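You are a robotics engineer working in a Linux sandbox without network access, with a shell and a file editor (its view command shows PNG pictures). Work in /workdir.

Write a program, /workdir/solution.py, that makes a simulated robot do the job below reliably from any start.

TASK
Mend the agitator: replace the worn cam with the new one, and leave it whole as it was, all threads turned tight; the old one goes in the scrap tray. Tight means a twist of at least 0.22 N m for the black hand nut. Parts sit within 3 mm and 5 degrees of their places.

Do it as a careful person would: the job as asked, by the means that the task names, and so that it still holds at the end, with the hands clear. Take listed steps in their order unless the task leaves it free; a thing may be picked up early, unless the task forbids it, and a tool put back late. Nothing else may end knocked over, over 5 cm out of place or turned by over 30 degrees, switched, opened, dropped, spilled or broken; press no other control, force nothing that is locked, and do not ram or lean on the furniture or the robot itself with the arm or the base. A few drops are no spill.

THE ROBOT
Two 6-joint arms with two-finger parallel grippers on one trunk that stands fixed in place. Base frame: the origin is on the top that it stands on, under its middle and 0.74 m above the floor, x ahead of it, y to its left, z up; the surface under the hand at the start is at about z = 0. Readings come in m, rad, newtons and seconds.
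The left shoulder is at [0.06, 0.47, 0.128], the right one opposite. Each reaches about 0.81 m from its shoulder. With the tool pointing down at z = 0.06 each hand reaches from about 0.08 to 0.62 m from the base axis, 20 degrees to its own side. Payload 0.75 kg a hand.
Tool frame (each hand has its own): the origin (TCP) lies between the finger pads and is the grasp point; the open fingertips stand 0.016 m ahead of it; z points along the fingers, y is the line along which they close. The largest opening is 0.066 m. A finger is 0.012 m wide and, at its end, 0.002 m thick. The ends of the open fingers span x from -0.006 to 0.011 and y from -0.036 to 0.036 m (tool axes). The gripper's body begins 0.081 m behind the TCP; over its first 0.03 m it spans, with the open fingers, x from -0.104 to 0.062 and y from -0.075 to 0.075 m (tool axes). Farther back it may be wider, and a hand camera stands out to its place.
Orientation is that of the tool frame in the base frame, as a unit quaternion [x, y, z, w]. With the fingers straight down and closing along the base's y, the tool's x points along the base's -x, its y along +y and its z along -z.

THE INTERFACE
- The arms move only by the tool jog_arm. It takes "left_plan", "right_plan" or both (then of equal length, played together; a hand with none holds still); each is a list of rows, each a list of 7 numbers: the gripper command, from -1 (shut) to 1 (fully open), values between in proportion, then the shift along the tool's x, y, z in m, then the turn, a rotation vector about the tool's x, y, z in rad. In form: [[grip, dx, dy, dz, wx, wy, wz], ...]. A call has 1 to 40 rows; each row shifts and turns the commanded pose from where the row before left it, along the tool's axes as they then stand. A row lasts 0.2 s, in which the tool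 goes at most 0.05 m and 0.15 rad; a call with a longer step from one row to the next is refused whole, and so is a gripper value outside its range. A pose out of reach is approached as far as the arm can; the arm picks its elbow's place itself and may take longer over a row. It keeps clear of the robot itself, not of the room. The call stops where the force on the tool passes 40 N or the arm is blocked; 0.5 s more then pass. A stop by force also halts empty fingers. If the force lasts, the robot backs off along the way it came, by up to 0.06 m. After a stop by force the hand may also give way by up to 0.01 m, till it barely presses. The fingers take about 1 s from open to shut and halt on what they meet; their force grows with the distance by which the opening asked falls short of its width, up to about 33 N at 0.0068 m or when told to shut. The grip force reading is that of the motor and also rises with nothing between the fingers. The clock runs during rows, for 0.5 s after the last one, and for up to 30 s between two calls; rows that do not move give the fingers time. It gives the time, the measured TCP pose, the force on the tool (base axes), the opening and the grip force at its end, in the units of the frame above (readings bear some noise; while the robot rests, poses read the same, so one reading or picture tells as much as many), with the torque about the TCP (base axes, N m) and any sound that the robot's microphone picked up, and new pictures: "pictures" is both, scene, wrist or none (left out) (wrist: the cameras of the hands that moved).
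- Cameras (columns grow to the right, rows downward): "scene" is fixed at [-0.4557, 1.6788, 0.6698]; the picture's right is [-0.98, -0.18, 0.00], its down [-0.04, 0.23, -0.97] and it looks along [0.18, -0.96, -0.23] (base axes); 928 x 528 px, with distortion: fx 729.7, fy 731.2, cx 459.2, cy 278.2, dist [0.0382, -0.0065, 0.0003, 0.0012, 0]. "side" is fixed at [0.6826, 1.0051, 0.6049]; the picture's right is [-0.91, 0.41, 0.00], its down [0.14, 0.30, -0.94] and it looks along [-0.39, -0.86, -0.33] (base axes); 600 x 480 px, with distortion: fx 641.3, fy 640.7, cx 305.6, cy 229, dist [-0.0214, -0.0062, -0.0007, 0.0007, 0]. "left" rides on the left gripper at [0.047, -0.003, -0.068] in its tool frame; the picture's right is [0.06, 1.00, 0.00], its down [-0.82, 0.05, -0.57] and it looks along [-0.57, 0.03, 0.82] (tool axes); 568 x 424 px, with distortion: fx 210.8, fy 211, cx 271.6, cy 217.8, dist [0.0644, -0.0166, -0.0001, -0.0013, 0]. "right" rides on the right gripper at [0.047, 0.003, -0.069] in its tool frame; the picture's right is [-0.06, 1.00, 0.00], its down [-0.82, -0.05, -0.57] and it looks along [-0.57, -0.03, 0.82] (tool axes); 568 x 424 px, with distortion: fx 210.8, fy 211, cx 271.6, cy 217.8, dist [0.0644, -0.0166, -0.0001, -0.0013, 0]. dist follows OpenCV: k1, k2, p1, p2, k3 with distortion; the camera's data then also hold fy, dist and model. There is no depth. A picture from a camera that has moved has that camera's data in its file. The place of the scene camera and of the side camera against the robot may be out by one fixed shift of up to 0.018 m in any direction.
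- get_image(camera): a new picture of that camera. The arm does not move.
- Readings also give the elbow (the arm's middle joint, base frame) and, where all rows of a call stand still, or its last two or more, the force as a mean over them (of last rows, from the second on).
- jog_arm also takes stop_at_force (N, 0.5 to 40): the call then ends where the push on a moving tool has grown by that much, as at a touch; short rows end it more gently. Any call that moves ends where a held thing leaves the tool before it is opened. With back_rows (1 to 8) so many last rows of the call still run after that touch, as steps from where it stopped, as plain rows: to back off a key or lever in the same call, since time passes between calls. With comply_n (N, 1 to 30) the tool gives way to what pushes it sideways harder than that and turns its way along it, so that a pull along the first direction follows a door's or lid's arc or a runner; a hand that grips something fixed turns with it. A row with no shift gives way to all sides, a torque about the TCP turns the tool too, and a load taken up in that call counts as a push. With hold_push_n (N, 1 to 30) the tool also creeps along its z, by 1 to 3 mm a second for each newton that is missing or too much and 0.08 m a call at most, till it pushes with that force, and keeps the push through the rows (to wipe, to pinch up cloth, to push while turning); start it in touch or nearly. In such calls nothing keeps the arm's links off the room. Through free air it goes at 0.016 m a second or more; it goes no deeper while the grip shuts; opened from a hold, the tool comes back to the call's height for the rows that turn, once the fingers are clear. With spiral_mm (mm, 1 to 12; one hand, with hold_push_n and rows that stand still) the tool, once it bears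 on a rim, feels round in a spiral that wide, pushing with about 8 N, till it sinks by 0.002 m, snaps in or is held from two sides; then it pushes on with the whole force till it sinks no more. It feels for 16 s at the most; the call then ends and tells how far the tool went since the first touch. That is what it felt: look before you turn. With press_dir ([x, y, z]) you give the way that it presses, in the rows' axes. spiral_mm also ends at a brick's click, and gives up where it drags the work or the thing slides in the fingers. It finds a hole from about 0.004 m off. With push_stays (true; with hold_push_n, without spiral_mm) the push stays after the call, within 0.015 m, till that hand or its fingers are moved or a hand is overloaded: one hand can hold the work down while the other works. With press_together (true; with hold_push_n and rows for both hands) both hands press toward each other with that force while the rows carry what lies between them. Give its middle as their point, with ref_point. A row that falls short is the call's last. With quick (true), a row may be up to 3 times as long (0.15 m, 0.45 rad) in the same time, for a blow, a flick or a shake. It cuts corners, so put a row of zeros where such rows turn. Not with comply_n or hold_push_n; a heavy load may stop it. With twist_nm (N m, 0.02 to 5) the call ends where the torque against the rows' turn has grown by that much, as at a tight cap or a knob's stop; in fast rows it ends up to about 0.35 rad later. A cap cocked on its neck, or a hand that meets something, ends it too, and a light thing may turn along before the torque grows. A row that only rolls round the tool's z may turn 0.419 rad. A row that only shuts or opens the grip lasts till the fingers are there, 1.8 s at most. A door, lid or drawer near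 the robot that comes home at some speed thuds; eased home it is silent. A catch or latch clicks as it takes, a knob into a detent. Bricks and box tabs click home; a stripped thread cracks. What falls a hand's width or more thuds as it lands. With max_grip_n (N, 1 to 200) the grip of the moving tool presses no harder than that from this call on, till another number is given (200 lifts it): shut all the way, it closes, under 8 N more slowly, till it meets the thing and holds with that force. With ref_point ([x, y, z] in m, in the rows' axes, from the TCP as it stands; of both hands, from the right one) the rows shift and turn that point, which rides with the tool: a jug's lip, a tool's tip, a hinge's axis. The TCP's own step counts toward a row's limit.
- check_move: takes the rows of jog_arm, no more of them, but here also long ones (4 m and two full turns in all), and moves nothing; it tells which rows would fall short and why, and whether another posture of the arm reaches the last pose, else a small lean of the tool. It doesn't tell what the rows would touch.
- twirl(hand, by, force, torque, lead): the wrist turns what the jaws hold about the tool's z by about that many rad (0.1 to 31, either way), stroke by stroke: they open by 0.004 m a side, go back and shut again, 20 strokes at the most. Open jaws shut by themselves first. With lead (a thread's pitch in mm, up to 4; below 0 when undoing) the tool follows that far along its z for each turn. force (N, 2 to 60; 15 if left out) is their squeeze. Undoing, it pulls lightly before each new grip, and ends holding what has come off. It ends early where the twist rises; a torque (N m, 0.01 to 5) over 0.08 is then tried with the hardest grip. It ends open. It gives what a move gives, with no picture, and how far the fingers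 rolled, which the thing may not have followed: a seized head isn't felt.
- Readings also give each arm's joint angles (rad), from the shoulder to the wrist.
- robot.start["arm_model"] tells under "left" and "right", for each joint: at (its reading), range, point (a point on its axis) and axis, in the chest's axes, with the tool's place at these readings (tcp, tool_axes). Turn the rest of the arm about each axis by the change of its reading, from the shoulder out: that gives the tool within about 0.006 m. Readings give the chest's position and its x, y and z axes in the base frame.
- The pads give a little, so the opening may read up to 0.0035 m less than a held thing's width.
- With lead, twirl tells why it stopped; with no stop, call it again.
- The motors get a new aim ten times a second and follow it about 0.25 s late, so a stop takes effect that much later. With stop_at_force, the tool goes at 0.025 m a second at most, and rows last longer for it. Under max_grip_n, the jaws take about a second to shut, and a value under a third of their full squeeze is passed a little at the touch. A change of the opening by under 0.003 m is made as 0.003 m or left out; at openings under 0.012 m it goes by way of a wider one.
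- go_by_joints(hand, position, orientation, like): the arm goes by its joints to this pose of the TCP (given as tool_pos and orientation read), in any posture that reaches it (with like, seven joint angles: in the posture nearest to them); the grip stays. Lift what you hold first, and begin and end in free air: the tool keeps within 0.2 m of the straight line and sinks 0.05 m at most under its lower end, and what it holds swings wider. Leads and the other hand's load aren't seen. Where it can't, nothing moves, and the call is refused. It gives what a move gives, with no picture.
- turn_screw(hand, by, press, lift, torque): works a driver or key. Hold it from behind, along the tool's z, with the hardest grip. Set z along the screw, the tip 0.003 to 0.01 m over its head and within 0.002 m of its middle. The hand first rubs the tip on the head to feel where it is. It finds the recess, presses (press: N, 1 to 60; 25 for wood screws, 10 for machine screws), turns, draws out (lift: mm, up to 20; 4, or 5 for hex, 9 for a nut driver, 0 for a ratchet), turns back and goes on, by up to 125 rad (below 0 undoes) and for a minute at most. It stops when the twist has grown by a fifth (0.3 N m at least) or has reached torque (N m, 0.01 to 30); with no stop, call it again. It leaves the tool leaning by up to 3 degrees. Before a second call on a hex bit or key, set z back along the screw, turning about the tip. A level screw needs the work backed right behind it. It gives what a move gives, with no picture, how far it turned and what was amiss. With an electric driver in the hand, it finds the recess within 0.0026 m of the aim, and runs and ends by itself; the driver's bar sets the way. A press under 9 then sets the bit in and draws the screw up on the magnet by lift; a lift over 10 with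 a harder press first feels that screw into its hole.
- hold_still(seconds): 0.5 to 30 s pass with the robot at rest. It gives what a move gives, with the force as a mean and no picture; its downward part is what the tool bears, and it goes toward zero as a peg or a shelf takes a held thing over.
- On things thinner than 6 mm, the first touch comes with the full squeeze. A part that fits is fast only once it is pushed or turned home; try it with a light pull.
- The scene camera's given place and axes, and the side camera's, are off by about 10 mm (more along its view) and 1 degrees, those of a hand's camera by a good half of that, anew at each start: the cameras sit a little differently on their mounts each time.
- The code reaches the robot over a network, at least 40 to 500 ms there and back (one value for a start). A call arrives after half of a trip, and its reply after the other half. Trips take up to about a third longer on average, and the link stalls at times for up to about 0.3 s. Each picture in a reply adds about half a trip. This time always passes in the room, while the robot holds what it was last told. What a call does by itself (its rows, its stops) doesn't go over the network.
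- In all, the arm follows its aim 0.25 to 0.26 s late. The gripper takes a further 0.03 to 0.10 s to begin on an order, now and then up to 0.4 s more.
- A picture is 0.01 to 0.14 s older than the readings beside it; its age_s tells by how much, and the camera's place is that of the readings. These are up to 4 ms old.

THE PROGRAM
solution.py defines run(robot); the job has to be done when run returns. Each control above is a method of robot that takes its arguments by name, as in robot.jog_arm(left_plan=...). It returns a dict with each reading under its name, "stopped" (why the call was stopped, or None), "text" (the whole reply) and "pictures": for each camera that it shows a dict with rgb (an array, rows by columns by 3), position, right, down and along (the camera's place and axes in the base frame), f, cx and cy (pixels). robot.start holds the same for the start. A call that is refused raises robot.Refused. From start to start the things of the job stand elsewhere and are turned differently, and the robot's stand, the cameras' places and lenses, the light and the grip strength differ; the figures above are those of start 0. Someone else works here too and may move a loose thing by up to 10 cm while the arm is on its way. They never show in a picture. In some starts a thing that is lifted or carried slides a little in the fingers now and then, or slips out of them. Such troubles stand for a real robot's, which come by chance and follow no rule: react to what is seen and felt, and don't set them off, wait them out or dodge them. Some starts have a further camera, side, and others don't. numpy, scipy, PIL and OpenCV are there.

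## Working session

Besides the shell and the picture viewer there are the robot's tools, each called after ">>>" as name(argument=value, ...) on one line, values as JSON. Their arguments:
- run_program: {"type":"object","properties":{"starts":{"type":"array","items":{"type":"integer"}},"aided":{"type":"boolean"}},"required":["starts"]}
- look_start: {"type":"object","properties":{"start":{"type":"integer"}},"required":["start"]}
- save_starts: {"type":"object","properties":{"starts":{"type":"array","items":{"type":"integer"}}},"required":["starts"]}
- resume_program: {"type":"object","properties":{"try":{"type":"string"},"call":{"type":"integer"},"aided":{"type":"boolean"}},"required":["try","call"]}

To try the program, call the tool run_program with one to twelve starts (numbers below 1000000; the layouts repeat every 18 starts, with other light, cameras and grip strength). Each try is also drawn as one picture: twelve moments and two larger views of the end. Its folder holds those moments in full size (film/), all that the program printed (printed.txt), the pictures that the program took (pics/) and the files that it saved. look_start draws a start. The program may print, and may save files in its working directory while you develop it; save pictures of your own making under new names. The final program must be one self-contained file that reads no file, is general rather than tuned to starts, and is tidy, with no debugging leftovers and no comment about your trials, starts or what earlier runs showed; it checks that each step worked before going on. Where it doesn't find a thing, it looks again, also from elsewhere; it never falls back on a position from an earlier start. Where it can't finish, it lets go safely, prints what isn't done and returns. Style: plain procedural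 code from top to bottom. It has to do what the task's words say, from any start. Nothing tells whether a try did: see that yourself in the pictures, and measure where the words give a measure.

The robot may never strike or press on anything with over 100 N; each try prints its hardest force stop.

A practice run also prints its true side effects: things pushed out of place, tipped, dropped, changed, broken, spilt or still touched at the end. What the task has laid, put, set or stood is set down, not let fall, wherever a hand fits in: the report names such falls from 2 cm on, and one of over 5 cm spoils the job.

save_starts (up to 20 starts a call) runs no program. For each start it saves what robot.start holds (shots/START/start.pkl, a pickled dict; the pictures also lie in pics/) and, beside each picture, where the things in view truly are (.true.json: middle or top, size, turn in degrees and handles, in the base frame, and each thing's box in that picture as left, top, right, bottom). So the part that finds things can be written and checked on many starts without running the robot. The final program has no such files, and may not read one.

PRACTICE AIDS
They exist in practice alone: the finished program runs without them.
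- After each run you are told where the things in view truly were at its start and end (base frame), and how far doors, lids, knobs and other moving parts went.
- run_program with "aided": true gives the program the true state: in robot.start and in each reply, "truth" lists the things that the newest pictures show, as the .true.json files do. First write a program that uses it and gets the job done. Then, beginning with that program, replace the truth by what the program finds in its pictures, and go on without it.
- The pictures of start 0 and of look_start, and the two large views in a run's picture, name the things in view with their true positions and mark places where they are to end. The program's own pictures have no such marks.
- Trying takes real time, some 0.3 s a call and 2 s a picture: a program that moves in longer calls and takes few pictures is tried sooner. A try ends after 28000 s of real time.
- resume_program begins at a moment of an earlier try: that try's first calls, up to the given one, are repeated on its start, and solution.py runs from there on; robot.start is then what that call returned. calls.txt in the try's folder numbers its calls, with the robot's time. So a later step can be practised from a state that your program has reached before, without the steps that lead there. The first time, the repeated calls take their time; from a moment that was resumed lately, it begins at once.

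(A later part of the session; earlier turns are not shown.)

```bash
cd /workdir && cat src/a_base.py src/dev.py
```

```text
"""Mend the agitator: strip it down to the worn cam, fit the new cam and build it up again.

Everything is measured with the hand cameras. Their mounts are found from the outline of the
fingers, and the joints' errors from a few views of the agitator. Lengths are in metres.
"""
import cv2
import numpy as np
from scipy.ndimage import binary_fill_holes, map_coordinates
from scipy.optimize import least_squares
from scipy.spatial.transform import Rotation

HANDS = ('left', 'right')
OTHER = {'left': 'right', 'right': 'left'}
SIDE = {'left': 1.0, 'right': -1.0}
UP = np.array([0.0, 0.0, 1.0])
DOWN = np.diag([-1.0, 1.0, -1.0])
TIP = 0.019
OPENING = 0.066

# Three straight edges of a finger's outline, as pairs of points in tool axes, for a shut hand.
FINGER_EDGES = np.array([[[8.80, 2.41, 15.5], [17.00, 20.46, -25.6]],
                         [[6.99, -0.16, 17.0], [-5.44, 0.30, 16.8]],
                         [[-2.21, 0.29, 14.0], [-25.31, 6.71, -48.9]]]) / 1000

# Round things as (radius, foot, top, bore), at their heights in the whole agitator.
DISC = (0.09, 0.0, 0.0033, 0.0)
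AUGER = (0.026, 0.055, 0.125, 0.0)
POST = (0.0117, 0.125, 0.155, 0.0)
POST_TOP = (0.0096, 0.155, 0.157, 0.0)
THREAD = (0.004, 0.157, 0.176, 0.0)
PIN = (0.0031, 0.176, 0.191, 0.0)
PARTS = {
    'worn cam': (0.021, 0.125, 0.147, 0.0121),
    'new cam': (0.021, 0.125, 0.147, 0.0121),
    'ring': (0.024, 0.147, 0.159, 0.0121),
    'nut': (0.017, 0.159, 0.180, 0.0041),
    'cap': (0.028, 0.181, 0.221, 0.0255),
}
CAP_HOLE = (0.0033, 0.012)
STUD_TOP = 0.192
PITCH = 0.00125
TIGHT = 0.45
TRAY_FLOOR = 0.005
CREAM = np.array([192.0, 186.0, 170.0])
MAP_STEP = 0.003
TRIES = 3

S = {}


class Trouble(Exception):
    """A step did not work."""


# ---------------------------------------------------------------- small geometry

def rot(vector):
    return Rotation.from_rotvec(vector).as_matrix()


def rotvec(matrix):
    return Rotation.from_matrix(matrix).as_rotvec()


def unit(v):
    v = np.asarray(v, float)
    return v / np.maximum(np.linalg.norm(v, axis=-1, keepdims=True), 1e-12)


def wrap(angle, period=2 * np.pi):
    return (angle + period / 2) % period - period / 2


def heading(angle):
    return np.array([np.cos(angle), np.sin(angle), 0.0])


def at_height(point, z):
    return np.array([point[0], point[1], z])


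def turn_between(a, b):
    """The smallest rotation that takes direction a to direction b."""
    axis = np.cross(a, b)
    return rot(unit(axis) * np.arctan2(np.linalg.norm(axis), np.dot(a, b)))


def joined(edges):
    return tuple(np.vstack(column) for column in zip(*edges))


def only(edge, keep):
    return tuple(column[keep] for column in edge)


def tool_axes(yaw, tilt=0.0):
    """Fingers down, camera looking toward yaw; tilt swings the fingers out that way."""
    return rot(UP * yaw) @ rot([0.0, -tilt, 0.0]) @ DOWN


def yaw_of(axes):
    return np.arctan2(-axes[0, 1], axes[1, 1])


# ---------------------------------------------------------------- the arms

def shoulder(hand):
    return np.array(S['model'][hand]['point'][1]) + S['chest']


def bearing(hand, point):
    d = np.asarray(point)[:2] - shoulder(hand)[:2]
    return np.arctan2(d[1], d[0])


def reach_to(hand, points):
    return np.linalg.norm(np.asarray(points)[..., :2] - shoulder(hand)[:2], axis=-1)


def forward(hand, q):
    """Tool position, tool axes and Jacobian at the six joint angles q."""
    model = S['model'][hand]
    turn, shift, axes, points = np.eye(3), np.zeros(3), [], []
    for angle, i in zip(q, (0, 1, 3, 4, 5, 6)):
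        axis, point = turn @ unit(model['axis'][i]), turn @ model['point'][i] + shift
        step = rot(axis * (angle - model['at'][i]))
        turn, shift = step @ turn, step @ (shift - point) + point
        axes.append(axis)
        points.append(point)
    tcp = turn @ model['tcp'] + shift
    axes = np.array(axes)
    jacobian = np.vstack([np.cross(axes, tcp - np.array(points)).T, axes.T])
    return tcp + S['chest'], turn @ np.array(model['tool_axes']).T, jacobian


def joints(hand):
    return np.delete(S['reply'][hand + '_joint angles'], 2)


def inverse(hand, position, axes):
    q = joints(hand)
    for _ in range(30):
        p, R, J = forward(hand, q)
        miss = np.r_[position - p, rotvec(axes @ R.T)]
        if np.linalg.norm(miss) < 2e-4:
            break
        step = J.T @ np.linalg.solve(J @ J.T + 1e-4 * np.eye(6), miss)
        q = q + step * min(1.0, 0.3 / np.abs(step).max())
        q[2] = max(q[2], 0.3)
    return q


def arm_error(jacobian, error):
    """Shift and turn from the read pose to the true one: joint offsets, sag, and the hand's length and skew."""
    offsets = error[:6].copy()
    offsets[1] += error[6] * (jacobian[2, 1] + 0.5)
    offsets[2] += error[7] * (jacobian[2, 2] + 0.3)
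    twist = jacobian @ offsets
    pitch, along = jacobian[3:, 4], jacobian[3:, 5]
    return twist[:3] + error[8] * along, rot(twist[3:] + error[9] * np.cross(pitch, along))


def read_pose(hand):
    reply = S['reply']
    return np.array(reply[hand + '_tool_pos']), Rotation.from_quat(reply[hand + '_orientation']).as_matrix()


def pose(hand):
    """Where the tool truly is."""
    p, R = read_pose(hand)
    shift, turn = arm_error(forward(hand, joints(hand))[2], S['error'][hand])
    return p + shift, turn @ R


def as_read(hand, position, axes):
    """What the readings will say when the tool is truly at this pose."""
    p, R = position, axes
    for _ in range(2):
        shift, turn = arm_error(forward(hand, inverse(hand, p, R))[2], S['error'][hand])
        p, R = position - shift, turn.T @ axes
    return p, R


def stretch(hand, position, axes):
    """Distance from the shoulder to the wrist; the arm is straight at 0.606."""
    return np.linalg.norm(position - 0.2 * axes[:, 2] - shoulder(hand))


def tilt_to_reach(hand, position, yaw):
    for tilt in np.radians(np.arange(0, 60, 2)):
        if stretch(hand, position, tool_axes(yaw, tilt)) < 0.583:
            break
    return tilt


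def call(name, **arguments):
    try:
        reply = getattr(S['robot'], name)(**arguments)
    except S['robot'].Refused as refusal:
        raise Trouble(f'the robot refused a move: {refusal}')
    if 'left_tool_pos' in reply:
        S['reply'] = reply
    dev_call(name, arguments, reply)  # dev
    return reply


def jog(hand, rows, **options):
    """Play rows of shift and turn; raises Trouble if a part is lost or the arm is stopped unasked."""
    rows = [[S['grip'][hand]] + [float(v) for v in row] for row in rows]
    for i in range(0, len(rows), 40):
        reply = call('jog_arm', **{hand + '_plan': rows[i:i + 40]}, **options)
        held = S['held'].get(hand)
        if held and (grip_width(hand) < held['width'] - 0.008 or 'left the' in (reply['stopped'] or '')):
            S['place'][held['name']] = at_height(pose(hand)[0], 0.0)
            del S['held'][hand]
            raise Trouble(f"the {held['name']} slipped out of the fingers")
        if reply['stopped'] and not options:
            raise Trouble(f"the {hand} arm was stopped: {reply['stopped']}")
        if reply['stopped']:
            break
    return reply


def rows_between(start, end, step=0.03, least=1):
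    (p0, R0), (p1, R1) = start, end
    turn = rotvec(R0.T @ R1)
    n = int(max(least, np.ceil(np.linalg.norm(p1 - p0) / step), np.ceil(np.linalg.norm(turn) / 0.14)))
    return [np.r_[(R0 @ rot(turn * i / n)).T @ (p1 - p0), turn] / n for i in range(n)]


def move(hand, *poses, step=0.03, **options):
    """Go through true poses in straight lines."""
    rows, last = [], read_pose(hand)
    for position, axes in poses:
        aim = as_read(hand, np.asarray(position, float), axes)
        rows += rows_between(last, aim, step)
        last = aim
    return jog(hand, rows, **options)


def shift(hand, vector, step=0.02, **options):
    p, R = pose(hand)
    return move(hand, (p + vector, R), step=step, **options)


def settle(hand, position, axes):
    """Come to a true pose in spite of the joints' friction.

    Each try backs off upward and returns with the remaining error added, so that every joint
    arrives from the side that going further down needs.
    """
    for attempt in range(3):
        p, R = pose(hand)
        miss, twist = position - p, rotvec(axes @ R.T)
        if attempt and np.linalg.norm(miss * [1, 1, 0.4]) < 0.0012 and np.linalg.norm(twist) < 0.018:
            return
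        q = joints(hand)
        p0, R0, J = forward(hand, q)
        away = J.T @ np.linalg.solve(J @ J.T + 1e-4 * np.eye(6), np.r_[0.012 * UP, 0, 0, 0])
        away = np.copysign(np.maximum(np.abs(away), [0.016, 0.04, 0.05, 0.02, 0.0, 0.03]),
                           away + [0.006, 0.0, -0.02, 0.008, 0.0, 0.012])
        away[2] += max(0.0, 0.008 - J[2] @ away) / J[2, 2]
        away[4] = -(J[3:, :3] @ away[:3]) @ J[3:, 4]
        p1, R1, _ = forward(hand, q + away)
        end = p0 + miss, rot(twist) @ R0
        near = end[0] + 0.25 * (p1 - p0), rot(0.25 * rotvec(R1 @ R0.T)) @ end[1]
        far = p1 + miss, rot(twist) @ R1
        rows = rows_between((p0, R0), far, least=2) + rows_between(far, near, least=2)
        jog(hand, rows + rows_between(near, end, least=2) + [np.zeros(6)])


def set_grip(hand, width, force=None):
    """Open the fingers to a width, or shut them (width 0) with a force."""
    S['grip'][hand] = float(np.clip(2 * width / OPENING - 1, -1, 1))
    options = {} if force is None else {'max_grip_n': force}
    jog(hand, [np.zeros(6)], **options)
    return grip_width(hand)


def grip_width(hand):
    return S['reply'][hand + '_grip_width']


# ---------------------------------------------------------------- the hand cameras

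def project(pic, points):
    X = (points - pic['eye']) @ pic['axes']
    depth = np.maximum(X[..., 2], 1e-4)
    x, y = X[..., 0] / depth, X[..., 1] / depth
    k1, k2, p1, p2, k3 = pic['dist']
    r2 = np.minimum(x * x + y * y, 3.6)
    k = 1 + r2 * (k1 + r2 * (k2 + r2 * k3))
    return np.stack([pic['f'] * (x * k + 2 * p1 * x * y + p2 * (r2 + 2 * x * x)) + pic['cx'],
                     pic['fy'] * (y * k + p1 * (r2 + 2 * y * y) + 2 * p2 * x * y) + pic['cy']], -1)


def rays(pic, pixels):
    pixels = np.asarray(pixels, float)
    x = xd = (pixels[..., 0] - pic['cx']) / pic['f']
    y = yd = (pixels[..., 1] - pic['cy']) / pic['fy']
    k1, k2, p1, p2, k3 = pic['dist']
    for _ in range(8):
        r2 = np.minimum(x * x + y * y, 3.6)
        k = 1 + r2 * (k1 + r2 * (k2 + r2 * k3))
        x, y = (xd - 2 * p1 * x * y - p2 * (r2 + 2 * x * x)) / k, (yd - p1 * (r2 + 2 * y * y) - 2 * p2 * x * y) / k
    return unit(np.stack([x, y, np.ones_like(x)], -1) @ pic['axes'].T)


def on_plane(pic, pixels, z):
    d = rays(pic, pixels)
    return pic['eye'] + d * (z - pic['eye'][2]) / np.minimum(d[..., 2:], -1e-3)


def given_camera(raw):
    u, _, vt = np.linalg.svd(np.array([raw['right'], raw['down'], raw['along']]).T)
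    return np.array(raw['position']), u @ vt


def aim_picture(pic, error=None):
    """Set the picture's true tool and camera pose from the readings and the calibration."""
    hand = pic['hand']
    shift, turn = arm_error(pic['jacobian'], S['error'][hand] if error is None else error)
    p, R = pic['read'][0] + shift, turn @ pic['read'][1]
    pic['tool'] = p, R
    pic['eye'], pic['axes'] = p + R @ S['mount'][hand][0], R @ S['mount'][hand][1]
    return pic


def take_in(hand, raw):
    eye, axes = given_camera(raw)
    offset, turn = S['given mount'][hand]
    R = axes @ turn.T
    pic = {key: raw[key] for key in ('f', 'cx', 'cy')}
    pic.update(hand=hand, fy=raw.get('fy', raw['f']), dist=raw.get('dist', np.zeros(5)),
               rgb=raw['rgb'].astype(np.float32) * S['balance'][hand], width=grip_width(hand), read=(eye - R @ offset, R),
               jacobian=forward(hand, joints(hand))[2])
    return aim_picture(pic)


def photo(hand):
    pic = take_in(hand, call('get_image', camera=hand)['pictures'][hand])
    dev_photo(pic)  # dev
    return pic


def in_tool_axes(pic, mount):
    return dict(pic, eye=mount[0], axes=mount[1])


def finger_edge(width, edge, side, along):
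    a, b = FINGER_EDGES[edge]
    return (a + np.outer(along, b - a) + [0, width / 2, 0]) * [1, side, 1]


def finger_mask(pic):
    """True where the hand's own fingers hide the view."""
    if 'fingers' not in pic:
        rows, columns = pic['rgb'].shape[:2]
        view = in_tool_axes(pic, S['mount'][pic['hand']])
        mask = np.zeros((rows, columns), np.uint8)
        for side in (-1, 1):
            rim = np.vstack([finger_edge(pic['width'], 0, side, np.linspace(1, 0, 6)),
                             finger_edge(pic['width'], 2, side, np.linspace(0, 1.15, 8))])
            rim = project(view, rim)
            far = columns / 2 + side * columns
            corners = [[rim[-1, 0], 2 * rows], [far, 2 * rows], [far, rim[0, 1] - 10]]
            cv2.fillPoly(mask, [np.vstack([rim, corners]).round().astype(np.int32)], 1)
        pic['fingers'] = cv2.dilate(mask, np.ones((7, 7))) > 0
    return pic['fingers']


def edge_normals(pic, points, tangents, outward):
    pixels = project(pic, points)
    t = unit(project(pic, points + 1e-4 * tangents) - pixels)
    normals = np.stack([t[:, 1], -t[:, 0]], 1)
    inward = ((project(pic, points + 1e-4 * outward) - pixels) * normals).sum(1) < 0
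    return pixels, np.where(inward[:, None], -normals, normals)


def find_edges(image, pixels, normals, reach):
    """Along each normal, where a grey image falls or a colour image changes most, and by how much."""
    s = np.arange(-reach - 1, reach + 1.01, 0.5)
    t = np.stack([-normals[:, 1], normals[:, 0]], 1)
    profile = 0
    for offset in (-1, 0, 1):
        P = (pixels + offset * t)[:, None] + s[None, :, None] * normals[:, None]
        profile = profile + sample(image, P) / 3
    fall, s = profile[:, :-4] - profile[:, 4:], s[2:-2]
    if image.ndim == 3:
        fall = np.linalg.norm(fall, axis=2) * 8 / np.sqrt(profile.mean((1, 2)) + 10)[:, None]
    k = np.clip(np.argmax(fall * (1 - 0.3 * (s / reach) ** 2), 1), 1, len(s) - 2)
    a, b, c = (fall[np.arange(len(k)), k + j] for j in (-1, 0, 1))
    place = s[k] + 0.5 * np.clip(0.5 * (a - c) / np.minimum(a - 2 * b + c, -1e-6), -1, 1)
    return pixels + place[:, None] * normals, b


def sample(image, pixels):
    if image.ndim == 3:
        return np.stack([sample(image[..., i], pixels) for i in range(3)], -1)
    return map_coordinates(image, [pixels[..., 1], pixels[..., 0]], order=1, mode='nearest')


def inside(pic, pixels, margin=3):
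    rows, columns = pic['rgb'].shape[:2]
    return ((pixels >= margin) & (pixels <= np.array([columns, rows]) - 1 - margin)).all(-1)


def lookup(image, pixels):
    ij = np.clip(np.round(pixels), 0, np.array(image.shape[1::-1]) - 1).astype(int)
    return image[ij[..., 1], ij[..., 0]]


def finger_outline(width):
    """Points on the fingers' outline, with its direction and the way out of the finger."""
    pieces = []
    for side in (-1, 1):
        for edge, along in enumerate((np.linspace(0.08, 1, 22), np.linspace(0.25, 0.75, 5), np.linspace(0.05, 1, 30))):
            X = finger_edge(width, edge, side, along)
            pieces.append((X, 0 * X + unit(X[-1] - X[0]), 0 * X + ([1, 0, 0.3] if edge == 0 else [0, -side, 0])))
    return joined(pieces)


def calibrate_mount(hand, pics):
    """Find where the camera truly sits on the hand from the outline of the open fingers."""
    offset, turn = S['given mount'][hand]
    darkness = [-100 * np.log(pic['rgb'].mean(2) + 15) for pic in pics]
    spread = np.array([0.005, 0.005, 0.006, 0.008, 0.008, 0.008])
    points, tangents, outward = finger_outline(OPENING)

    def view(x):
        return in_tool_axes(pics[0], (offset + x[:3], rot(x[3:]) @ turn))

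    def misfit(x):
        return np.r_[((project(view(x), X) - found) * normals).sum(1), 0.3 * x / spread]

    always_dark = cv2.blur(np.min(darkness, 0), (3, 3))
    grid = np.mgrid[-24:25:2, -24:25:2, -30:31:3].reshape(3, -1, 1).transpose(1, 2, 0) / 1000
    within, without = (lookup(always_dark, project(view(np.zeros(6)), (points + depth * outward)[::2] - grid))
                       for depth in (-0.0015, 0.0015))
    x = np.r_[grid[np.argmax(np.minimum(within - without, 80).sum(1)), 0], 0, 0, 0]
    for reach in (12, 8, 4, 2):
        pixels, across = edge_normals(view(x), points, tangents, outward)
        seen = []
        for image in darkness:
            edges, strength = find_edges(image, pixels, across, reach)
            seen.append(only((points, edges, across), (strength > 25) & inside(pics[0], edges)))
        X, found, normals = joined(seen)
        fit = least_squares(misfit, x, loss='cauchy', f_scale=max(0.3, reach / 6), x_scale=spread)
        x = fit.x
    note('mount', hand, x[:3] * 1e3, np.degrees(x[3:]), np.median(np.abs(fit.fun)), len(X) / len(pics))  # dev
    if np.median(np.abs(fit.fun)) > 0.5 or len(X) < 65 * len(pics):
        return False
    S['mount'][hand] = view(x)['eye'], view(x)['axes']
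    return True


def begin(robot):
    start = robot.start
    S.clear()
    S.update(robot=robot, reply=start, model=start['arm_model'], chest=np.array(start['chest position']))
    S.update({key: {} for key in ('grip', 'error', 'given mount', 'mount', 'balance', 'held', 'stack', 'place')})
    for hand in HANDS:
        p, R = read_pose(hand)
        eye, axes = given_camera(start['pictures'][hand])
        S['grip'][hand] = S['balance'][hand] = 1.0
        S['error'][hand] = np.zeros(10)
        S['given mount'][hand] = S['mount'][hand] = R.T @ (eye - p), R.T @ axes


import pickle, os, time
np.set_printoptions(precision=2, suppress=True, linewidth=250)
DEV = dict(calls=0, pics=0, truth={}, on=True)
def note(*a):
    s = ' '.join(f'{x:.3f}' if isinstance(x, (float, np.floating)) else str(x) for x in a)
    if DEV.get('offline'): print(s); return
    with open('dbg.txt', 'a') as f: f.write(f"[{DEV['calls']} {S['reply']['clock']:.0f}s] {s}\n")
def dev_call(name, arguments, reply):
    DEV['calls'] += 1
    for t in reply.get('truth') or []:
        if 'centre' in t: DEV['truth'][t['name']] = t
    ex = [l for l in reply['text'].split('\n') if not l.startswith(('left_', 'right_', 'left joints', 'right joints', 'chest', 'clock', 'taken', 'stops so far'))]
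    if ex: note('   >>', name, {k: v for k, v in arguments.items() if 'plan' not in k}, ex)
def dev_photo(pic):
    DEV['pics'] += 1; pic['n'] = DEV['pics']
    d = {k: v for k, v in pic.items()}; d['rgb'] = pic['rgb'].astype(np.float16)
    d['S'] = {k: v for k, v in S.items() if k not in ('robot', 'reply')}; d['truth'] = dict(DEV['truth'])
    d['reply'] = {k: v for k, v in S['reply'].items() if k not in ('pictures',)}
    d['calls'] = DEV['calls']
    pickle.dump(d, open(f"p{pic['n']:03d}.pkl", 'wb'))
def dev_fit(pic, shape, fit):
    if DEV.get('offline'): DEV.setdefault('fits', []).append((pic, fit)); return
    if 'n' in pic:
        X, found, normals = fit['edges']
        with open(f"p{pic['n']:03d}.fit", 'ab') as f: pickle.dump((project(pic, X @ fit['axes'].T + fit['position']), found), f)
NAMES = {'base': 'agitator base', 'auger': 'agitator auger', 'worn cam': 'worn cam', 'new cam': 'new cam', 'ring': 'thrust ring', 'nut': 'black hand nut', 'cap': 'blue softener cap', 'scrap': 'scrap tray'}
def tr(*names):
    out = []
    for n in names:
        t = DEV['truth'].get(NAMES[n])
        if t: out.append(f"{n}:{[round(v*1000) for v in t['centre']]} y{t['yaw']:.0f} t{t['tilt']}")
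    return ' | '.join(out)
def show(h, tag='', *names):
    r = S['reply']; p, R = pose(h)
    note(tag, h, p * 1e3, 'z', np.degrees(R[:2, 2]), 'yaw', np.degrees(yaw_of(R)), 'F', r[h + '_force'], 'Tz', r[h + '_torque'][2], 'w', r[h + '_grip_width'] * 1e3, r[h + '_grasp_force'], tr(*names))
def save_state(name='state'):
    pickle.dump(({k: v for k, v in S.items() if k not in ('robot', 'reply')}, DEV), open(f"{name}_{DEV['calls']}.pkl", 'wb'))
def load_state(robot, f):
    s, d = pickle.load(open(f, 'rb')); S.clear(); S.update(s); S.update(robot=robot, reply=robot.start); DEV.update(d)

def dev_creep(hand, point, line, lag):
    h, a = along(hand, point, line); R = pose(hand)[1]
    note('     creep', f'{h*1e3:.1f}', (a @ R)[:2] * 1e3, f'lag {lag*1e3:.1f}', np.degrees(line['axes'][:, 2] @ R)[:2], 'Fz', S['reply'][hand + '_force'][2])
def dev_stack(hand, f):
    note('stack', hand, f and (f['position'] * 1e3, np.degrees(f['axes'][:2, 2]), round(f['share'], 2), f['count']), tr('base'))
```

```bash
cd /workdir && cat src/b_fit.py
```

```text
# ---------------------------------------------------------------- fitting round things to a picture

def channel(pic, name):
    """An image in which the named colour is bright; 'rgb' is the picture itself."""
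    if name not in pic:
        red, _, blue = np.moveaxis(pic['rgb'], 2, 0)
        pic[name] = blue - (0.5 if name == 'white' else 1.0) * red
    return pic[name]


def hidden(eye, points, solids, margin=0.0):
    """Which points are hidden from the eye by upright cylinders on the axis."""
    d = eye - points
    a = (d[:, :2] ** 2).sum(1) + 1e-12
    b = (points[:, :2] * d[:, :2]).sum(1)
    c = (points[:, :2] ** 2).sum(1)
    rise = np.where(np.abs(d[:, 2]) < 1e-9, 1e-9, d[:, 2])
    out = np.zeros(len(points), bool)
    for r, foot, top, _ in solids:
        square = b * b - a * (c - (r + margin) ** 2)
        root = np.sqrt(np.maximum(square, 0))
        t0, t1 = (foot - margin - points[:, 2]) / rise, (top + margin - points[:, 2]) / rise
        enter = np.maximum(np.maximum((-b - root) / a, np.minimum(t0, t1)), 0)
        leave = np.minimum(np.minimum((-b + root) / a, np.maximum(t0, t1)), 1)
        out |= (square > 0) & (leave > enter)
    return out


def circle(r, z, n=72):
    """Points, tangents and outward directions of a level circle."""
    t = (np.arange(n) + 0.5) * 2 * np.pi / n
    out = np.stack([np.cos(t), np.sin(t), 0 * t], 1)
    return r * out + z * UP, np.cross(UP, out), out


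def flanks(eye, solid, n):
    """The two straight lines of a cylinder's silhouette."""
    r, foot, top, _ = solid
    half = np.arccos(min(1.0, r / max(np.hypot(eye[0], eye[1]), 1e-6)))
    z = np.outer(foot + (top - foot) * (np.arange(n if half > 0.3 else 0) + 0.5) / max(n, 1), UP)
    out = [heading(np.arctan2(eye[1], eye[0]) + sense * half) for sense in (-1, 1)]
    return joined([(r * u + z, 0 * z + UP, 0 * z + u) for u in out])


def outline(eye, solid, n=72, sides=8):
    """The silhouette of a cylinder."""
    r, foot, top, _ = solid
    X, T, out = circle(r, 0.0, n)
    facing = out @ eye > r
    upper = ~facing if eye[2] > top else facing
    lower = ~facing if eye[2] < foot else facing
    return joined([only((X + top * UP, T, out + UP), upper), only((X + foot * UP, T, out - UP), lower),
                   flanks(eye, solid, sides)])


def solid_edges(eye, solid):
    """The silhouette of a cylinder, the near rim of its top face, and its bore."""
    r, foot, top, bore = solid
    pieces = [outline(eye, solid, 64, int((top - foot) / 0.004))]
    if eye[2] > top + 0.2 * np.hypot(eye[0], eye[1]):
        rim = circle(r, top, 64)
        pieces.append(only(rim, rim[2] @ eye > r))
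        if bore:
            pieces.append(circle(bore, top, int(16 + 1600 * bore)))
    return joined(pieces)


def part_edges(eye, name):
    """What shows of a part whose underside is at the origin; the cap is told by its colour and its hole."""
    r, foot, top, bore = PARTS[name]
    solid = (r, 0.0, top - foot, bore)
    if name != 'cap':
        return [('rgb', solid_edges(eye, solid))]
    hole = circle(*CAP_HOLE, 20)
    at_rim = hole[0] + (eye - hole[0]) * (top - foot - CAP_HOLE[1]) / max(eye[2] - CAP_HOLE[1], 1e-3)
    return [('blue', outline(eye, solid, 72, 8)), ('rgb', only(hole, np.hypot(*at_rim.T[:2]) < bore - 0.001))]


def gather_edges(pic, shape, position, axes, reach, cover):
    """Model points of a shape that should be in view, with the edges found near them."""
    seen = []
    for colour, (X, T, out) in shape(axes.T @ (pic['eye'] - position)):
        world = X @ axes.T + position
        pixels, normals = edge_normals(pic, world, T @ axes.T, out @ axes.T)
        free = in_view(pic, world, cover)
        found, strength = find_edges(channel(pic, colour), pixels[free], normals[free], reach)
        seen.append((X[free], found, normals[free], (strength > 5) & inside(pic, found, 2)))
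    return tuple(np.concatenate(column) for column in zip(*seen))


def in_view(pic, points, cover=None):
    """Which points lie in the picture, clear of the fingers and of a cover (a fit and its solid)."""
    pixels = project(pic, points)
    free = inside(pic, pixels) & ~lookup(finger_mask(pic), pixels) & ((points - pic['eye']) @ pic['axes'][:, 2] > 0.01)
    if cover is not None:
        position, axes = cover['position'], cover['axes']
        free &= ~hidden((pic['eye'] - position) @ axes, (points - position) @ axes, [cover['solid']], 0.002)
    return free


def fit_shape(pic, shape, position, axes, spread, reaches=(5, 3, 2), cover=None):
    """Fit the place and turn of a thing. spread tells how far each of the six may be from the guess."""
    spread, x = np.array(spread), np.zeros(6)

    def placed(x):
        return position + axes @ x[:3], axes @ rot(x[3:])

    def off(x):
        p, R = placed(x)
        return ((project(pic, X @ R.T + p) - found) * normals).sum(1)

    for reach in reaches:
        X, found, normals, good = gather_edges(pic, shape, *placed(x), reach, cover)
        expected = len(X)
        X, found, normals = X[good], found[good], normals[good]
        if len(X) < 12:
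            return dict(position=position, axes=axes, share=0.0, count=0)
        scale = max(0.35, reach / 8)
        for _ in range(6):
            r = off(x)
            J = np.array([(off(x + 1e-6 * e) - r) / 1e-6 for e in np.eye(6)]).T
            weight = 0.1 / (scale ** 2 + r ** 2)
            x = x - np.linalg.solve(J.T @ (weight[:, None] * J) + np.diag(spread ** -2.0),
                                    J.T @ (weight * r) + x / spread ** 2)
    close = np.abs(off(x)) < 0.8
    p, R = placed(x)
    fit = dict(position=p, axes=R, share=close.sum() / expected, count=int(close.sum()), edges=(X, found, normals))
    dev_fit(pic, shape, fit)  # dev
    return fit


def plan_view(pic, centre, span, step, axes=np.eye(3), cover=None):
    """The picture laid out on a plane: its points, their colours, and which of them are seen."""
    s = np.arange(-round(span / step), round(span / step) + 1) * step
    points = centre + s[None, :, None] * axes[:, 0] + s[:, None, None] * axes[:, 1]
    pixels = project(pic, points).astype(np.float32)
    colours = cv2.remap(pic['rgb'], pixels, None, cv2.INTER_LINEAR, borderMode=cv2.BORDER_REPLICATE)
    return points, colours, in_view(pic, points.reshape(-1, 3), cover).reshape(points.shape[:2])


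def edge_field(colours):
    """Each pixel's edge as a complex number: its size is the sureness, its angle twice that of the normal."""
    colours = cv2.GaussianBlur(np.sqrt(colours + 10), (0, 0), 1.2)
    change = cv2.Sobel(colours, -1, 1, 0) + 1j * cv2.Sobel(colours, -1, 0, 1)
    return (change ** 2).sum(2) / ((np.abs(change) ** 2).sum(2) + 0.5)


def circle_centres(pic, centre, radii, span, axes=np.eye(3), cover=None, most=4):
    """The likeliest centres of concentric circles on a plane, within span of a point."""
    step = max(0.0005, np.linalg.norm(centre - pic['eye']) / 260, span / 200)
    points, colours, seen = plan_view(pic, centre, span + max(radii), step, axes, cover)
    field = edge_field(colours) * seen
    n = int(max(radii) / step) + 4
    y, x = np.mgrid[-n:n + 1, -n:n + 1]
    band = sum(np.exp(-0.5 * ((np.hypot(x, y) - r / step) / 1.2) ** 2) / np.sqrt(r) for r in radii)
    wave = band / band.sum() * np.exp(2j * np.arctan2(y, x))
    score = sum(cv2.filter2D(part(field).copy(), -1, part(wave).copy(), borderType=cv2.BORDER_CONSTANT)
                for part in (np.real, np.imag))
    score[np.linalg.norm(points - centre, axis=2) > span] = 0
    peaks = (score == cv2.dilate(score, np.ones((9, 9)))) & (score > max(0.06, 0.4 * score.max()))
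    return points[peaks][np.argsort(-score[peaks])[:most]]


def colour_fits(name, rgb):
    """Whether colours could be those of the part's top face."""
    red, green, blue = np.moveaxis(np.asarray(rgb, float) + 4, -1, 0)
    return {'new cam': (green > 1.12 * red) & (green > 1.05 * blue),
            'cap': (blue > 1.25 * red) & (blue > 0.98 * green),
            'worn cam': (red > 1.22 * blue) & (red > green) & (red < 190),
            'ring': (red < 1.18 * blue) & (blue < 1.4 * red) & (green < 1.12 * blue) & (green > 65),
            'nut': (green < 115) & (red < 1.35 * blue) & (blue < 1.5 * red)}[name]


def fit_part(pic, name, position, axes, spread):
    """Fit a part, placed by the middle of its underside; gives None unless outline and colour agree."""
    r, foot, top, bore = PARTS[name]
    height = top - foot
    fit = fit_shape(pic, lambda eye: part_edges(eye, name), position, axes, spread)
    eye = (pic['eye'] - fit['position']) @ fit['axes']
    if eye[2] - height > 0.6 * np.hypot(eye[0], eye[1]):
        face, least = circle((r + bore) / 2 if name != 'cap' else 0.8 * r, height, 24)[0], 0.65
    else:
        face, least = np.vstack([circle(r, z * height, 24)[0] for z in (0.15, 0.5, 0.85)]), 0.5
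        face = face[face[:, :2] @ unit(eye[:2]) > 0.5 * r]
    face = face @ fit['axes'].T + fit['position']
    face = face[in_view(pic, face)]
    if fit['count'] < 30 or fit['share'] < 0.45 or len(face) < 8:
        return None
    colours = sample(pic['rgb'], project(pic, face))
    fit['colour'] = np.median(colours, 0)  # dev
    return dict(fit, solid=(r, 0.0, height, bore)) if colour_fits(name, colours).mean() > least else None


def best_of(fits):
    return max(filter(None, fits), key=lambda fit: fit['share'] * fit['count'], default=None)


def find_part(pic, name, near, span, axes=np.eye(3), rises=(0.0,), lean=0.02):
    """A part that stands along the axes' z, with its underside within span of near."""
    r, foot, top, bore = PARTS[name]
    lift = (top - foot) * axes[:, 2]
    return best_of(fit_part(pic, name, centre - lift, axes, (0.01, 0.01, 0.006, lean, lean, 1e-5))
                   for rise in rises
                   for centre in circle_centres(pic, near + lift + rise * axes[:, 2], (r, bore), span, axes))


def lying_guesses(pic, name, near, span):
    """Likely poses of a part on its side, by how well the picture's edges run along its outline."""
    r, foot, top, _ = PARTS[name]
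    points, colours, seen = plan_view(pic, at_height(near, r), span, 0.002)
    points = points[seen & (cv2.dilate(colour_fits(name, colours).astype(np.uint8), np.ones((7, 7))) > 0)]
    field, half = edge_field(pic['rgb']), np.linspace(-0.5, 0.5, 7)
    around = np.pi * np.r_[half, [0.5] * 3, -half, [-0.5] * 3, -1 - half][:, None, None]
    lengthwise = (top - foot) / 2 * np.r_[[1] * 7, 0.5, 0, -0.5, [-1] * 7, -0.5, 0, 0.5, [1] * 7][:, None, None]
    rated = []
    for angle in np.radians(np.arange(0, 360, 10)):
        axis = heading(angle)
        middles = points[(pic['eye'] - points) @ axis > 0]
        across = unit(np.cross(axis, pic['eye'] - middles))
        line = project(pic, middles + lengthwise * axis
                       + r * (np.sin(around) * across + np.cos(around) * np.cross(across, axis)))
        piece = np.diff(line, axis=0) @ [1, 1j]
        match = -(lookup(field, (line[1:] + line[:-1]) / 2) * piece.conj() ** 2).real / (np.abs(piece) + 1e-6)
        rated.append(np.c_[match.sum(0) / np.abs(piece).sum(0), middles, 0.03 * axis + 0 * middles])
    rated = np.vstack(rated)
    for _ in range(6):
        if len(rated):
            best = rated[np.argmax(rated[:, 0])]
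            rated = rated[np.linalg.norm(rated[:, 1:] - best[1:], axis=1) > 0.012]
            axis = unit(best[4:])
            yield best[1:4] - (top - foot) / 2 * axis, np.array([UP, np.cross(axis, UP), axis]).T


def dog_angle(pic, fit, radius=0.0232):
    """The direction of one of the new cam's four white dogs."""
    X, _, out = circle(radius, 0.019)
    blue = sample(pic['rgb'][..., 2], project(pic, X + fit['position']))
    return np.angle((blue * (out[:, 0] + 1j * out[:, 1]) ** 4).sum()) / 4


def upside_down(pic, name, fit):
    """The cap is dark inside, and the new cam's dogs slant one way; the other parts are alike both ways up."""
    if name == 'cap':
        inner, *rim = (np.median(sample(pic['rgb'][..., 2], project(pic, circle(r, fit['solid'][2])[0] + fit['position'])))
                       for r in (0.015, 0.025, 0.026, 0.027))
        fit['tell'] = inner / max(rim)  # dev
        return inner > 0.85 * max(rim)
    fit['tell'] = np.degrees(wrap(dog_angle(pic, fit, 0.0255) - dog_angle(pic, fit, 0.022), np.pi / 2))  # dev
    return name == 'new cam' and wrap(dog_angle(pic, fit, 0.0255) - dog_angle(pic, fit, 0.022), np.pi / 2) > 0


def find_fallen(pic, name, near, span):
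    """A part that stands either way up, leans or lies on its side; its fit also tells its middle."""
    lying = [fit_part(pic, name, position, axes, (0.004, 0.01, 0.01, 0.2, 0.1, 1e-5))
             for position, axes in lying_guesses(pic, name, near, span)]
    fit = best_of(lying + [find_part(pic, name, near, span, lean=0.15)])
    if fit:
        fit['middle'] = axis_at(fit, fit['solid'][2] / 2)
        if fit['axes'][2, 2] > 0.7 and upside_down(pic, name, fit):
            fit.update(position=axis_at(fit, fit['solid'][2]), axes=fit['axes'] * [1, -1, -1])
    return fit


def stack_solids(parts):
    return [AUGER, POST, POST_TOP, THREAD, PIN] + [PARTS[name] for name in parts]


def disc_edges(eye, solids):
    rim = outline(eye, DISC, 120, 0)
    hub = [(0.031, 0.05, 0.127, 0), (0.04, 0.006, 0.05, 0), (0.086, 0.008, 0.03 if eye[2] < 0.2 else 0.009, 0)]
    return only(rim, ~hidden(eye, rim[0], hub) & ~hidden(eye, rim[0], solids, 0.002))


def stack_edges(eye, parts):
    """What shows of the agitator with these parts on it."""
    solids = stack_solids(parts)
    pieces = [solid_edges(eye, PARTS[name]) for name in parts[-2:]] + [flanks(eye, THREAD, 5), flanks(eye, PIN, 5)]
    if len(parts) < 2:
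        pieces += [circle(AUGER[0], AUGER[2]), circle(POST[0], POST[2], 36), flanks(eye, POST, 8)]
    if len(parts) == 2:
        pieces.append(circle(POST_TOP[0], POST_TOP[2], 36))
    edge = joined(pieces)
    return [('white', disc_edges(eye, solids)), ('rgb', only(edge, ~hidden(eye, edge[0], solids, -0.0004)))]


def find_stack(pic, parts, near, span, cover=None):
    """The agitator's axis with these parts on it, by its foot on the table."""
    r, _, top, bore = PARTS[parts[-1]] if parts else AUGER
    radii = (r, bore) if bore else (r,)
    fit = best_of(fit_shape(pic, lambda eye: stack_edges(eye, parts), at_height(centre, 0.0), np.eye(3),
                            (0.01, 0.01, 0.002, 0.015, 0.015, 1e-5), (4, 3, 2), cover)
                  for centre in circle_centres(pic, at_height(near, top), radii, span, cover=cover))
    return fit if fit and fit['share'] > 0.45 and fit['count'] > 50 else None


def follow_foot(pic, stack, cover):
    """The agitator's axis moved to where its foot is now, for when a held part hides the rest."""
    fit = fit_shape(pic, lambda eye: [('white', disc_edges(eye, [AUGER]))], stack['position'], stack['axes'],
                    (0.01, 0.01, 1e-5, 1e-5, 1e-5, 1e-5), (8, 4, 2), cover)
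    return fit if fit['share'] > 0.5 and fit['count'] > 25 else None


def axis_at(fit, z):
    """The point of a fitted axis that lies z above its foot."""
    return fit['position'] + z * fit['axes'][:, 2]


def upright(position):
    return dict(position=position, axes=np.eye(3))


def whole_agitator(eye):
    cap = PARTS['cap']
    return [('white', disc_edges(eye, stack_solids(PARTS))), ('blue', outline(eye, cap))]


def blobs(mask, least):
    count, labels, stats, centres = cv2.connectedComponentsWithStats(mask.astype(np.uint8))
    order = sorted(range(1, count), key=lambda i: -stats[i, 4])
    return [(centres[i], stats[i, 4], labels == i) for i in order[:8] if stats[i, 4] >= least]


def on_bench(point):
    return 0.03 < point[0] < 0.5 and abs(point[1]) < 0.45


def find_agitator(pic, near=None):
    """The whole agitator, found by its blue cap and proved by the outlines of cap and foot."""
    blue = colour_fits('cap', cv2.blur(pic['rgb'], (3, 3))) & ~finger_mask(pic)
    guesses = [at_height(on_plane(pic, centre, 0.205), 0.0) for centre, _, _ in blobs(blue, 150)]
    fits = [fit_shape(pic, whole_agitator, guess, np.eye(3), (0.05, 0.05, 0.02, 0.06, 0.06, 1e-5), (25, 16, 8, 4, 2))
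            for guess in filter(on_bench, guesses + ([] if near is None else [near]))]
    return best_of(fit for fit in fits if fit['share'] > 0.55 and fit['count'] > 70)


def calibrate_arm(hand, views):
    """Find the joints' errors that make the agitator stand upright, on the table, at one place."""
    spread = np.array([1e-4, 0.015, 0.02, 0.035, 0.035, 0.03, 0.02, 0.03, 0.004, 0.012])
    usual = np.array([0, 0, 0.005, 0, 0, 0, 0, 0.01, 0, 0])

    def misfit(x):
        out = []
        for pic, fit in views:
            X, found, normals = fit['edges']
            out.append(((project(aim_picture(pic, x[:-2]), X + [*x[-2:], 0]) - found) * normals).sum(1))
        return np.r_[np.concatenate(out), 2 * (x[:-2] - usual) / spread]

    guess = np.r_[usual, views[-1][1]['position'][:2]]
    result = least_squares(misfit, guess, loss='soft_l1', x_scale=0.01)
    S['error'][hand] = result.x[:-2]
    ends = np.cumsum([len(fit['edges'][0]) for _, fit in views])
    worst = max(np.median(np.abs(r)) for r in np.split(result.fun, ends)[:-1])
    note('arm', hand, np.degrees(result.x[:6]), result.x[6:8], result.x[8] * 1e3, np.degrees(result.x[9]), 'at', result.x[-2:] * 1e3, 'worst', worst)  # dev
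    return at_height(result.x[-2:], 0.0), worst
```

```bash
cd /workdir && cat src/c_survey.py src/e_job.py
```

```text
# ---------------------------------------------------------------- looking round

def rest_pose(hand):
    position = np.array([0.2, 0.35 * SIDE[hand], 0.28])
    return position, tool_axes(bearing(hand, position))


def view_pose(hand, point, distance, z, tilt=0.0):
    """A pose that looks at a point from a distance before it, on the line from the shoulder."""
    yaw = bearing(hand, point)
    distance = min(distance, reach_to(hand, point) - 0.13)
    position = at_height(point, z) - distance * heading(yaw)
    return position, tool_axes(yaw, max(tilt, tilt_to_reach(hand, position, yaw)))


def go_to_rest(hand):
    p, R = pose(hand)
    z = max(p[2], 0.24)
    position, axes = rest_pose(hand)
    move(hand, view_pose(hand, p, 0.0, z), view_pose(hand, p, np.clip(reach_to(hand, p) - 0.25, 0, 0.12), z),
         (position, axes))
    if abs(joints(hand)[3]) > 1.5:
        call('go_by_joints', hand=hand, position=position.tolist(), like=S['robot'].start[hand + '_joint angles'],
             orientation=Rotation.from_matrix(axes).as_quat().tolist())


def calibrate_colour(hand, views):
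    """Balance the camera's colours on the cream plastic of the agitator."""
    colours = []
    for pic, fit in views:
        X = np.vstack([circle(0.075, 0.004, 36)[0]] + [circle(AUGER[0], z, 24)[0] for z in (0.07, 0.09, 0.11)])
        X = X[~hidden((pic['eye'] - fit['position']) @ fit['axes'], X, stack_solids(PARTS), -0.002)]
        X = X @ fit['axes'].T + fit['position']
        colours.append(sample(pic['rgb'], project(pic, X[in_view(pic, X)])))
    colours = np.vstack(colours)
    dimmer = colours[colours.max(1) <= np.median(colours.max(1))]
    tint = np.median(dimmer / dimmer.mean(1, keepdims=True), 0)
    S['balance'][hand] = CREAM / (tint * np.median(colours.mean(1)))


def look_for_agitator(hand, pics):
    for x, y in ((0.22, 0.0), (0.22, -0.12), (0.22, 0.12), (0.34, 0.0), (0.14, 0.0)):
        move(hand, view_pose(hand, (x, y), 0.22, 0.3, np.radians(15)))
        pics.append(photo(hand))
        if calibrate_mount(hand, pics[-3:]):
            fit = find_agitator(aim_picture(pics[-1]))
            if fit:
                return at_height(axis_at(fit, 0.2), 0.0)
    raise Trouble('the agitator was not found')


def calibrate(hand):
    """Calibrate one arm and its camera on a few views of the whole agitator."""
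    S['error'][hand] = np.zeros(10)
    pics, views = [take_in(hand, S['robot'].start['pictures'][hand])], []
    place = look_for_agitator(hand, pics)
    for distance, z, tilt in ((0.18, 0.27, 0), (0.2, 0.15, 30), (0.11, 0.23, 10), (0.05, 0.275, 0)):
        move(hand, view_pose(hand, place, distance, z, np.radians(tilt)))
        pics.append(photo(hand))
        calibrate_mount(hand, pics[-6:])
        fit = find_agitator(aim_picture(pics[-1]), place)
        if fit is None:
            raise Trouble('the agitator was lost from view')
        views.append((pics[-1], fit))
        place, worst = calibrate_arm(hand, views)
        if worst > 1.3:
            raise Trouble('the views of the agitator disagree')
    calibrate_colour(hand, views)
    S['stack'][hand] = upright(place)


def look_at_stack(hand):
    """Find the agitator's axis afresh, from wider off if it is not where it was."""
    near = S['stack'][hand]['position']
    for distance, z, span in ((0.02, 0.25, 0.03), (0.12, 0.27, 0.13), (0.02, 0.28, 0.13), (0.2, 0.28, 0.2)):
        move(hand, view_pose(hand, near, distance, z))
        fit = find_stack(photo(hand), S['on'], near, span)
        if fit:
            S['stack'][hand] = fit
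            return fit
    raise Trouble('the agitator was not seen with the parts that it should carry')


def table_map(pic, centre, z, cover=None):
    """Points of a level plane, and where it shows bare table or something dark and colourless."""
    points, colours, seen = plan_view(pic, at_height(centre, z), 0.24, MAP_STEP, cover=cover)
    logs = np.log(cv2.blur(colours, (3, 3)) + 8)
    warm = seen & (logs[..., 0] - logs[..., 2] > 0.2)
    change = logs - np.median(logs[warm if warm.mean() > 0.03 else seen], 0)
    light = change.mean(2)
    tint = np.linalg.norm(change - light[..., None], axis=2)
    return points, seen & (tint < 0.17) & (np.abs(light) < 0.55), seen & (tint > 0.12) & (light < -0.3)


def room_in(mask):
    """How far each point of a map is from the edge of the mask."""
    return cv2.distanceTransform(np.pad(mask, 1).astype(np.uint8), cv2.DIST_L2, 5)[1:-1, 1:-1] * MAP_STEP


def free_spots(hand):
    """Places on the bare table with room for a part and for the hand, those near the agitator first."""
    spots = []
    for x, y, least in ((0.04, 0.23, 0.06), (0.28, 0.42, 0.06), (0.08, 0.25, 0.05), (0.3, 0.3, 0.05)):
        centre = np.array([x, y * SIDE[hand], 0.0])
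        move(hand, view_pose(hand, centre, 0.05, 0.3))
        points, bare, _ = table_map(photo(hand), centre, 0.0)
        way = np.linalg.norm(points - S['stack'][hand]['position'], axis=2)
        reach = reach_to(hand, points)
        good = ((room_in(bare) > least) & (way > 0.16) & (np.linalg.norm(points, axis=2) > 0.18)
                & (reach > 0.17) & (reach < 0.42) & (points[..., 0] > -0.03))
        while good.any() and len(spots) < 3:
            spots.append(points[good][np.argmin(way[good])])
            good &= np.linalg.norm(points - spots[-1], axis=2) > 0.07
        if spots:
            break
    note('spots', np.array(spots) * 1e3)  # dev
    return spots


def tray_in(pic, near):
    """The middle of the scrap tray's floor: the deepest point of a dark patch of the tray's width."""
    points, bare, dark = table_map(pic, near, 0.02)
    dark = cv2.morphologyEx(dark.astype(np.uint8), cv2.MORPH_CLOSE, np.ones((5, 5)))
    room = room_in(binary_fill_holes(dark))
    room[np.linalg.norm(points - S['stack'][pic['hand']]['position'], axis=2) < 0.12] = 0
    for _, _, patch in blobs(room > 0.045, 1):
        deepest = room[patch].max()
        centre = points[patch & (room > deepest - 0.004)].mean(0)
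        around = np.abs(np.linalg.norm(points - centre, axis=2) - 0.105) < 0.01
        if deepest < 0.075 and bare[around].mean() > 0.25 and dark[np.linalg.norm(points - centre, axis=2) < 0.05].mean() > 0.5:
            return at_height(centre, TRAY_FLOOR)
    return None


def look_for_tray(hand):
    for x, y in ((0.26, 0.27), (0.16, 0.25), (0.36, 0.22), (0.32, 0.4)):
        centre = np.array([x, y * SIDE[hand], 0.0])
        move(hand, view_pose(hand, centre, 0.08, 0.3))
        tray = tray_in(photo(hand), centre)
        if tray is not None:
            note('tray', tray * 1e3, tr('scrap'))  # dev
            return tray
    raise Trouble('the scrap tray was not found')


def see_part(hand, name, near, span):
    """Look from where the hand is for a part that stands about."""
    pic = photo(hand)
    fit = find_part(pic, name, near, span)
    note('see', name, fit and (fit['position'] * 1e3, np.degrees(fit['axes'][:2, 2]), round(fit['share'], 2), fit['count'], fit['colour']), tr(name))  # dev
    if fit:
        S['place'][name] = fit['position']
        fit['dogs'] = dog_angle(pic, fit)
    return fit


def look_for_part(hand, name):
    """Find a part that stands about: where it was last seen, else on this hand's side of the table."""
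    sweep = [np.array([x, y * SIDE[hand], 0.0])
             for x, y in ((0.25, 0.28), (0.08, 0.22), (0.2, 0.12), (0.32, 0.15), (0.3, 0.42))]
    for near in ([at_height(S['place'][name], 0.0)] if name in S['place'] else []) + sweep:
        move(hand, view_pose(hand, near, 0.04, 0.25))
        fit = see_part(hand, name, near, 0.15)
        if fit:
            return fit
    raise Trouble(f'the {name} was not found')


# ---------------------------------------------------------------- the job

def make_ready(hand):
    """The helping hand holds the agitator, except while it is needed itself."""
    helper = OTHER[S['worker']]
    if hand == helper:
        let_go_of_agitator()
    elif not S['holding']:
        hold_agitator(helper)
    S['spots'] = free_spots(hand)


def fetch(hand, name):
    (take_off if name in S['on'] else pick_up)(hand, name)


def set_up(hand, name):
    calibrate(hand)


def put_aside(hand, name):
    make_ready(hand)
    if not S['spots']:
        raise Trouble('there is no free place on the table')
    fetch(hand, name)
    park(hand)


def scrap(hand, name):
    make_ready(hand)
    tray = look_for_tray(hand)
    fetch(hand, name)
    lay_in_tray(hand, tray)
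    if np.linalg.norm(look_for_tray(hand) - S['place'][name]) > 0.04:
        raise Trouble(f'the {name} is not in the scrap tray')


def mount(hand, name):
    make_ready(hand)
    look_at_stack(hand)
    fetch(hand, name)
    put_on(hand, name)


def get_clear(hand):
    """Bring a hand up from wherever it is, and set down what it carries."""
    if hand in S['held'] and S['held'][hand]['name'] in S['on']:
        del S['held'][hand]
    if hand not in S['held']:
        set_grip(hand, OPENING)
    line = upright(at_height(pose(hand)[0], 0.0))
    beside = hand not in S['stack'] or np.linalg.norm(along(hand, PINCH, S['stack'][hand])[1]) > 0.06
    creep(hand, PINCH, through(hand, PINCH, line), max(along(hand, PINCH, line)[0], 0.12 if beside else 0.235), step=0.012)
    roll(hand, 0.0)
    if hand in S['held']:
        if not beside:
            move(hand, carry_pose(hand, before_stack(hand)))
        park(hand)
    go_to_rest(hand)


def recover(hand, name):
    """After a mishap, get the hands clear and see whether the part is on the agitator."""
    get_clear(hand)
    if not S['pressing']:
        let_go_of_agitator()
        go_to_rest(OTHER[hand])
    if name:
        below = [part for part in S['on'] if part != name]
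        move(hand, view_pose(hand, S['stack'][hand]['position'], 0.02, 0.26))
        S['on'] = below + [name] if see_on_stack(hand, name) else below
        note('recovered', S['on'], tr(name, 'base'))  # dev
        go_to_rest(hand)


def attempt(step, hand, name):
    """Do a step; after a mishap get clear and try again."""
    for tries in range(TRIES):
        try:
            if tries:
                recover(hand, name)
            step(hand, name)
            go_to_rest(hand)
            return
        except Trouble as trouble:
            note('TROUBLE', step.__name__, hand, name, trouble)  # dev
            save_state('trouble')  # dev
            if tries == TRIES - 1:
                raise


def steps():
    worker = S['worker']
    return [(put_aside, worker, 'cap'), (put_aside, worker, 'nut'), (put_aside, worker, 'ring'),
            (scrap, 'right', 'worn cam'), (mount, 'left', 'new cam'),
            (mount, worker, 'ring'), (mount, worker, 'nut'), (mount, worker, 'cap')]


def get_ready(robot):
    begin(robot)
    S.update(on=['worn cam', 'ring', 'nut', 'cap'], holding=None, pressing=False, spots=[], done=0)
    for hand in HANDS:
        move(hand, rest_pose(hand))
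    for hand in HANDS:
        attempt(set_up, hand, None)
    S['worker'] = min(HANDS, key=lambda hand: reach_to(hand, S['stack'][hand]['position']))


def work():
    for step, hand, name in steps()[S['done']:]:
        save_state()  # dev
        note('=====', step.__name__, hand, name)  # dev
        attempt(step, hand, name)
        S['done'] += 1
    save_state()  # dev
    let_go_of_agitator()
```

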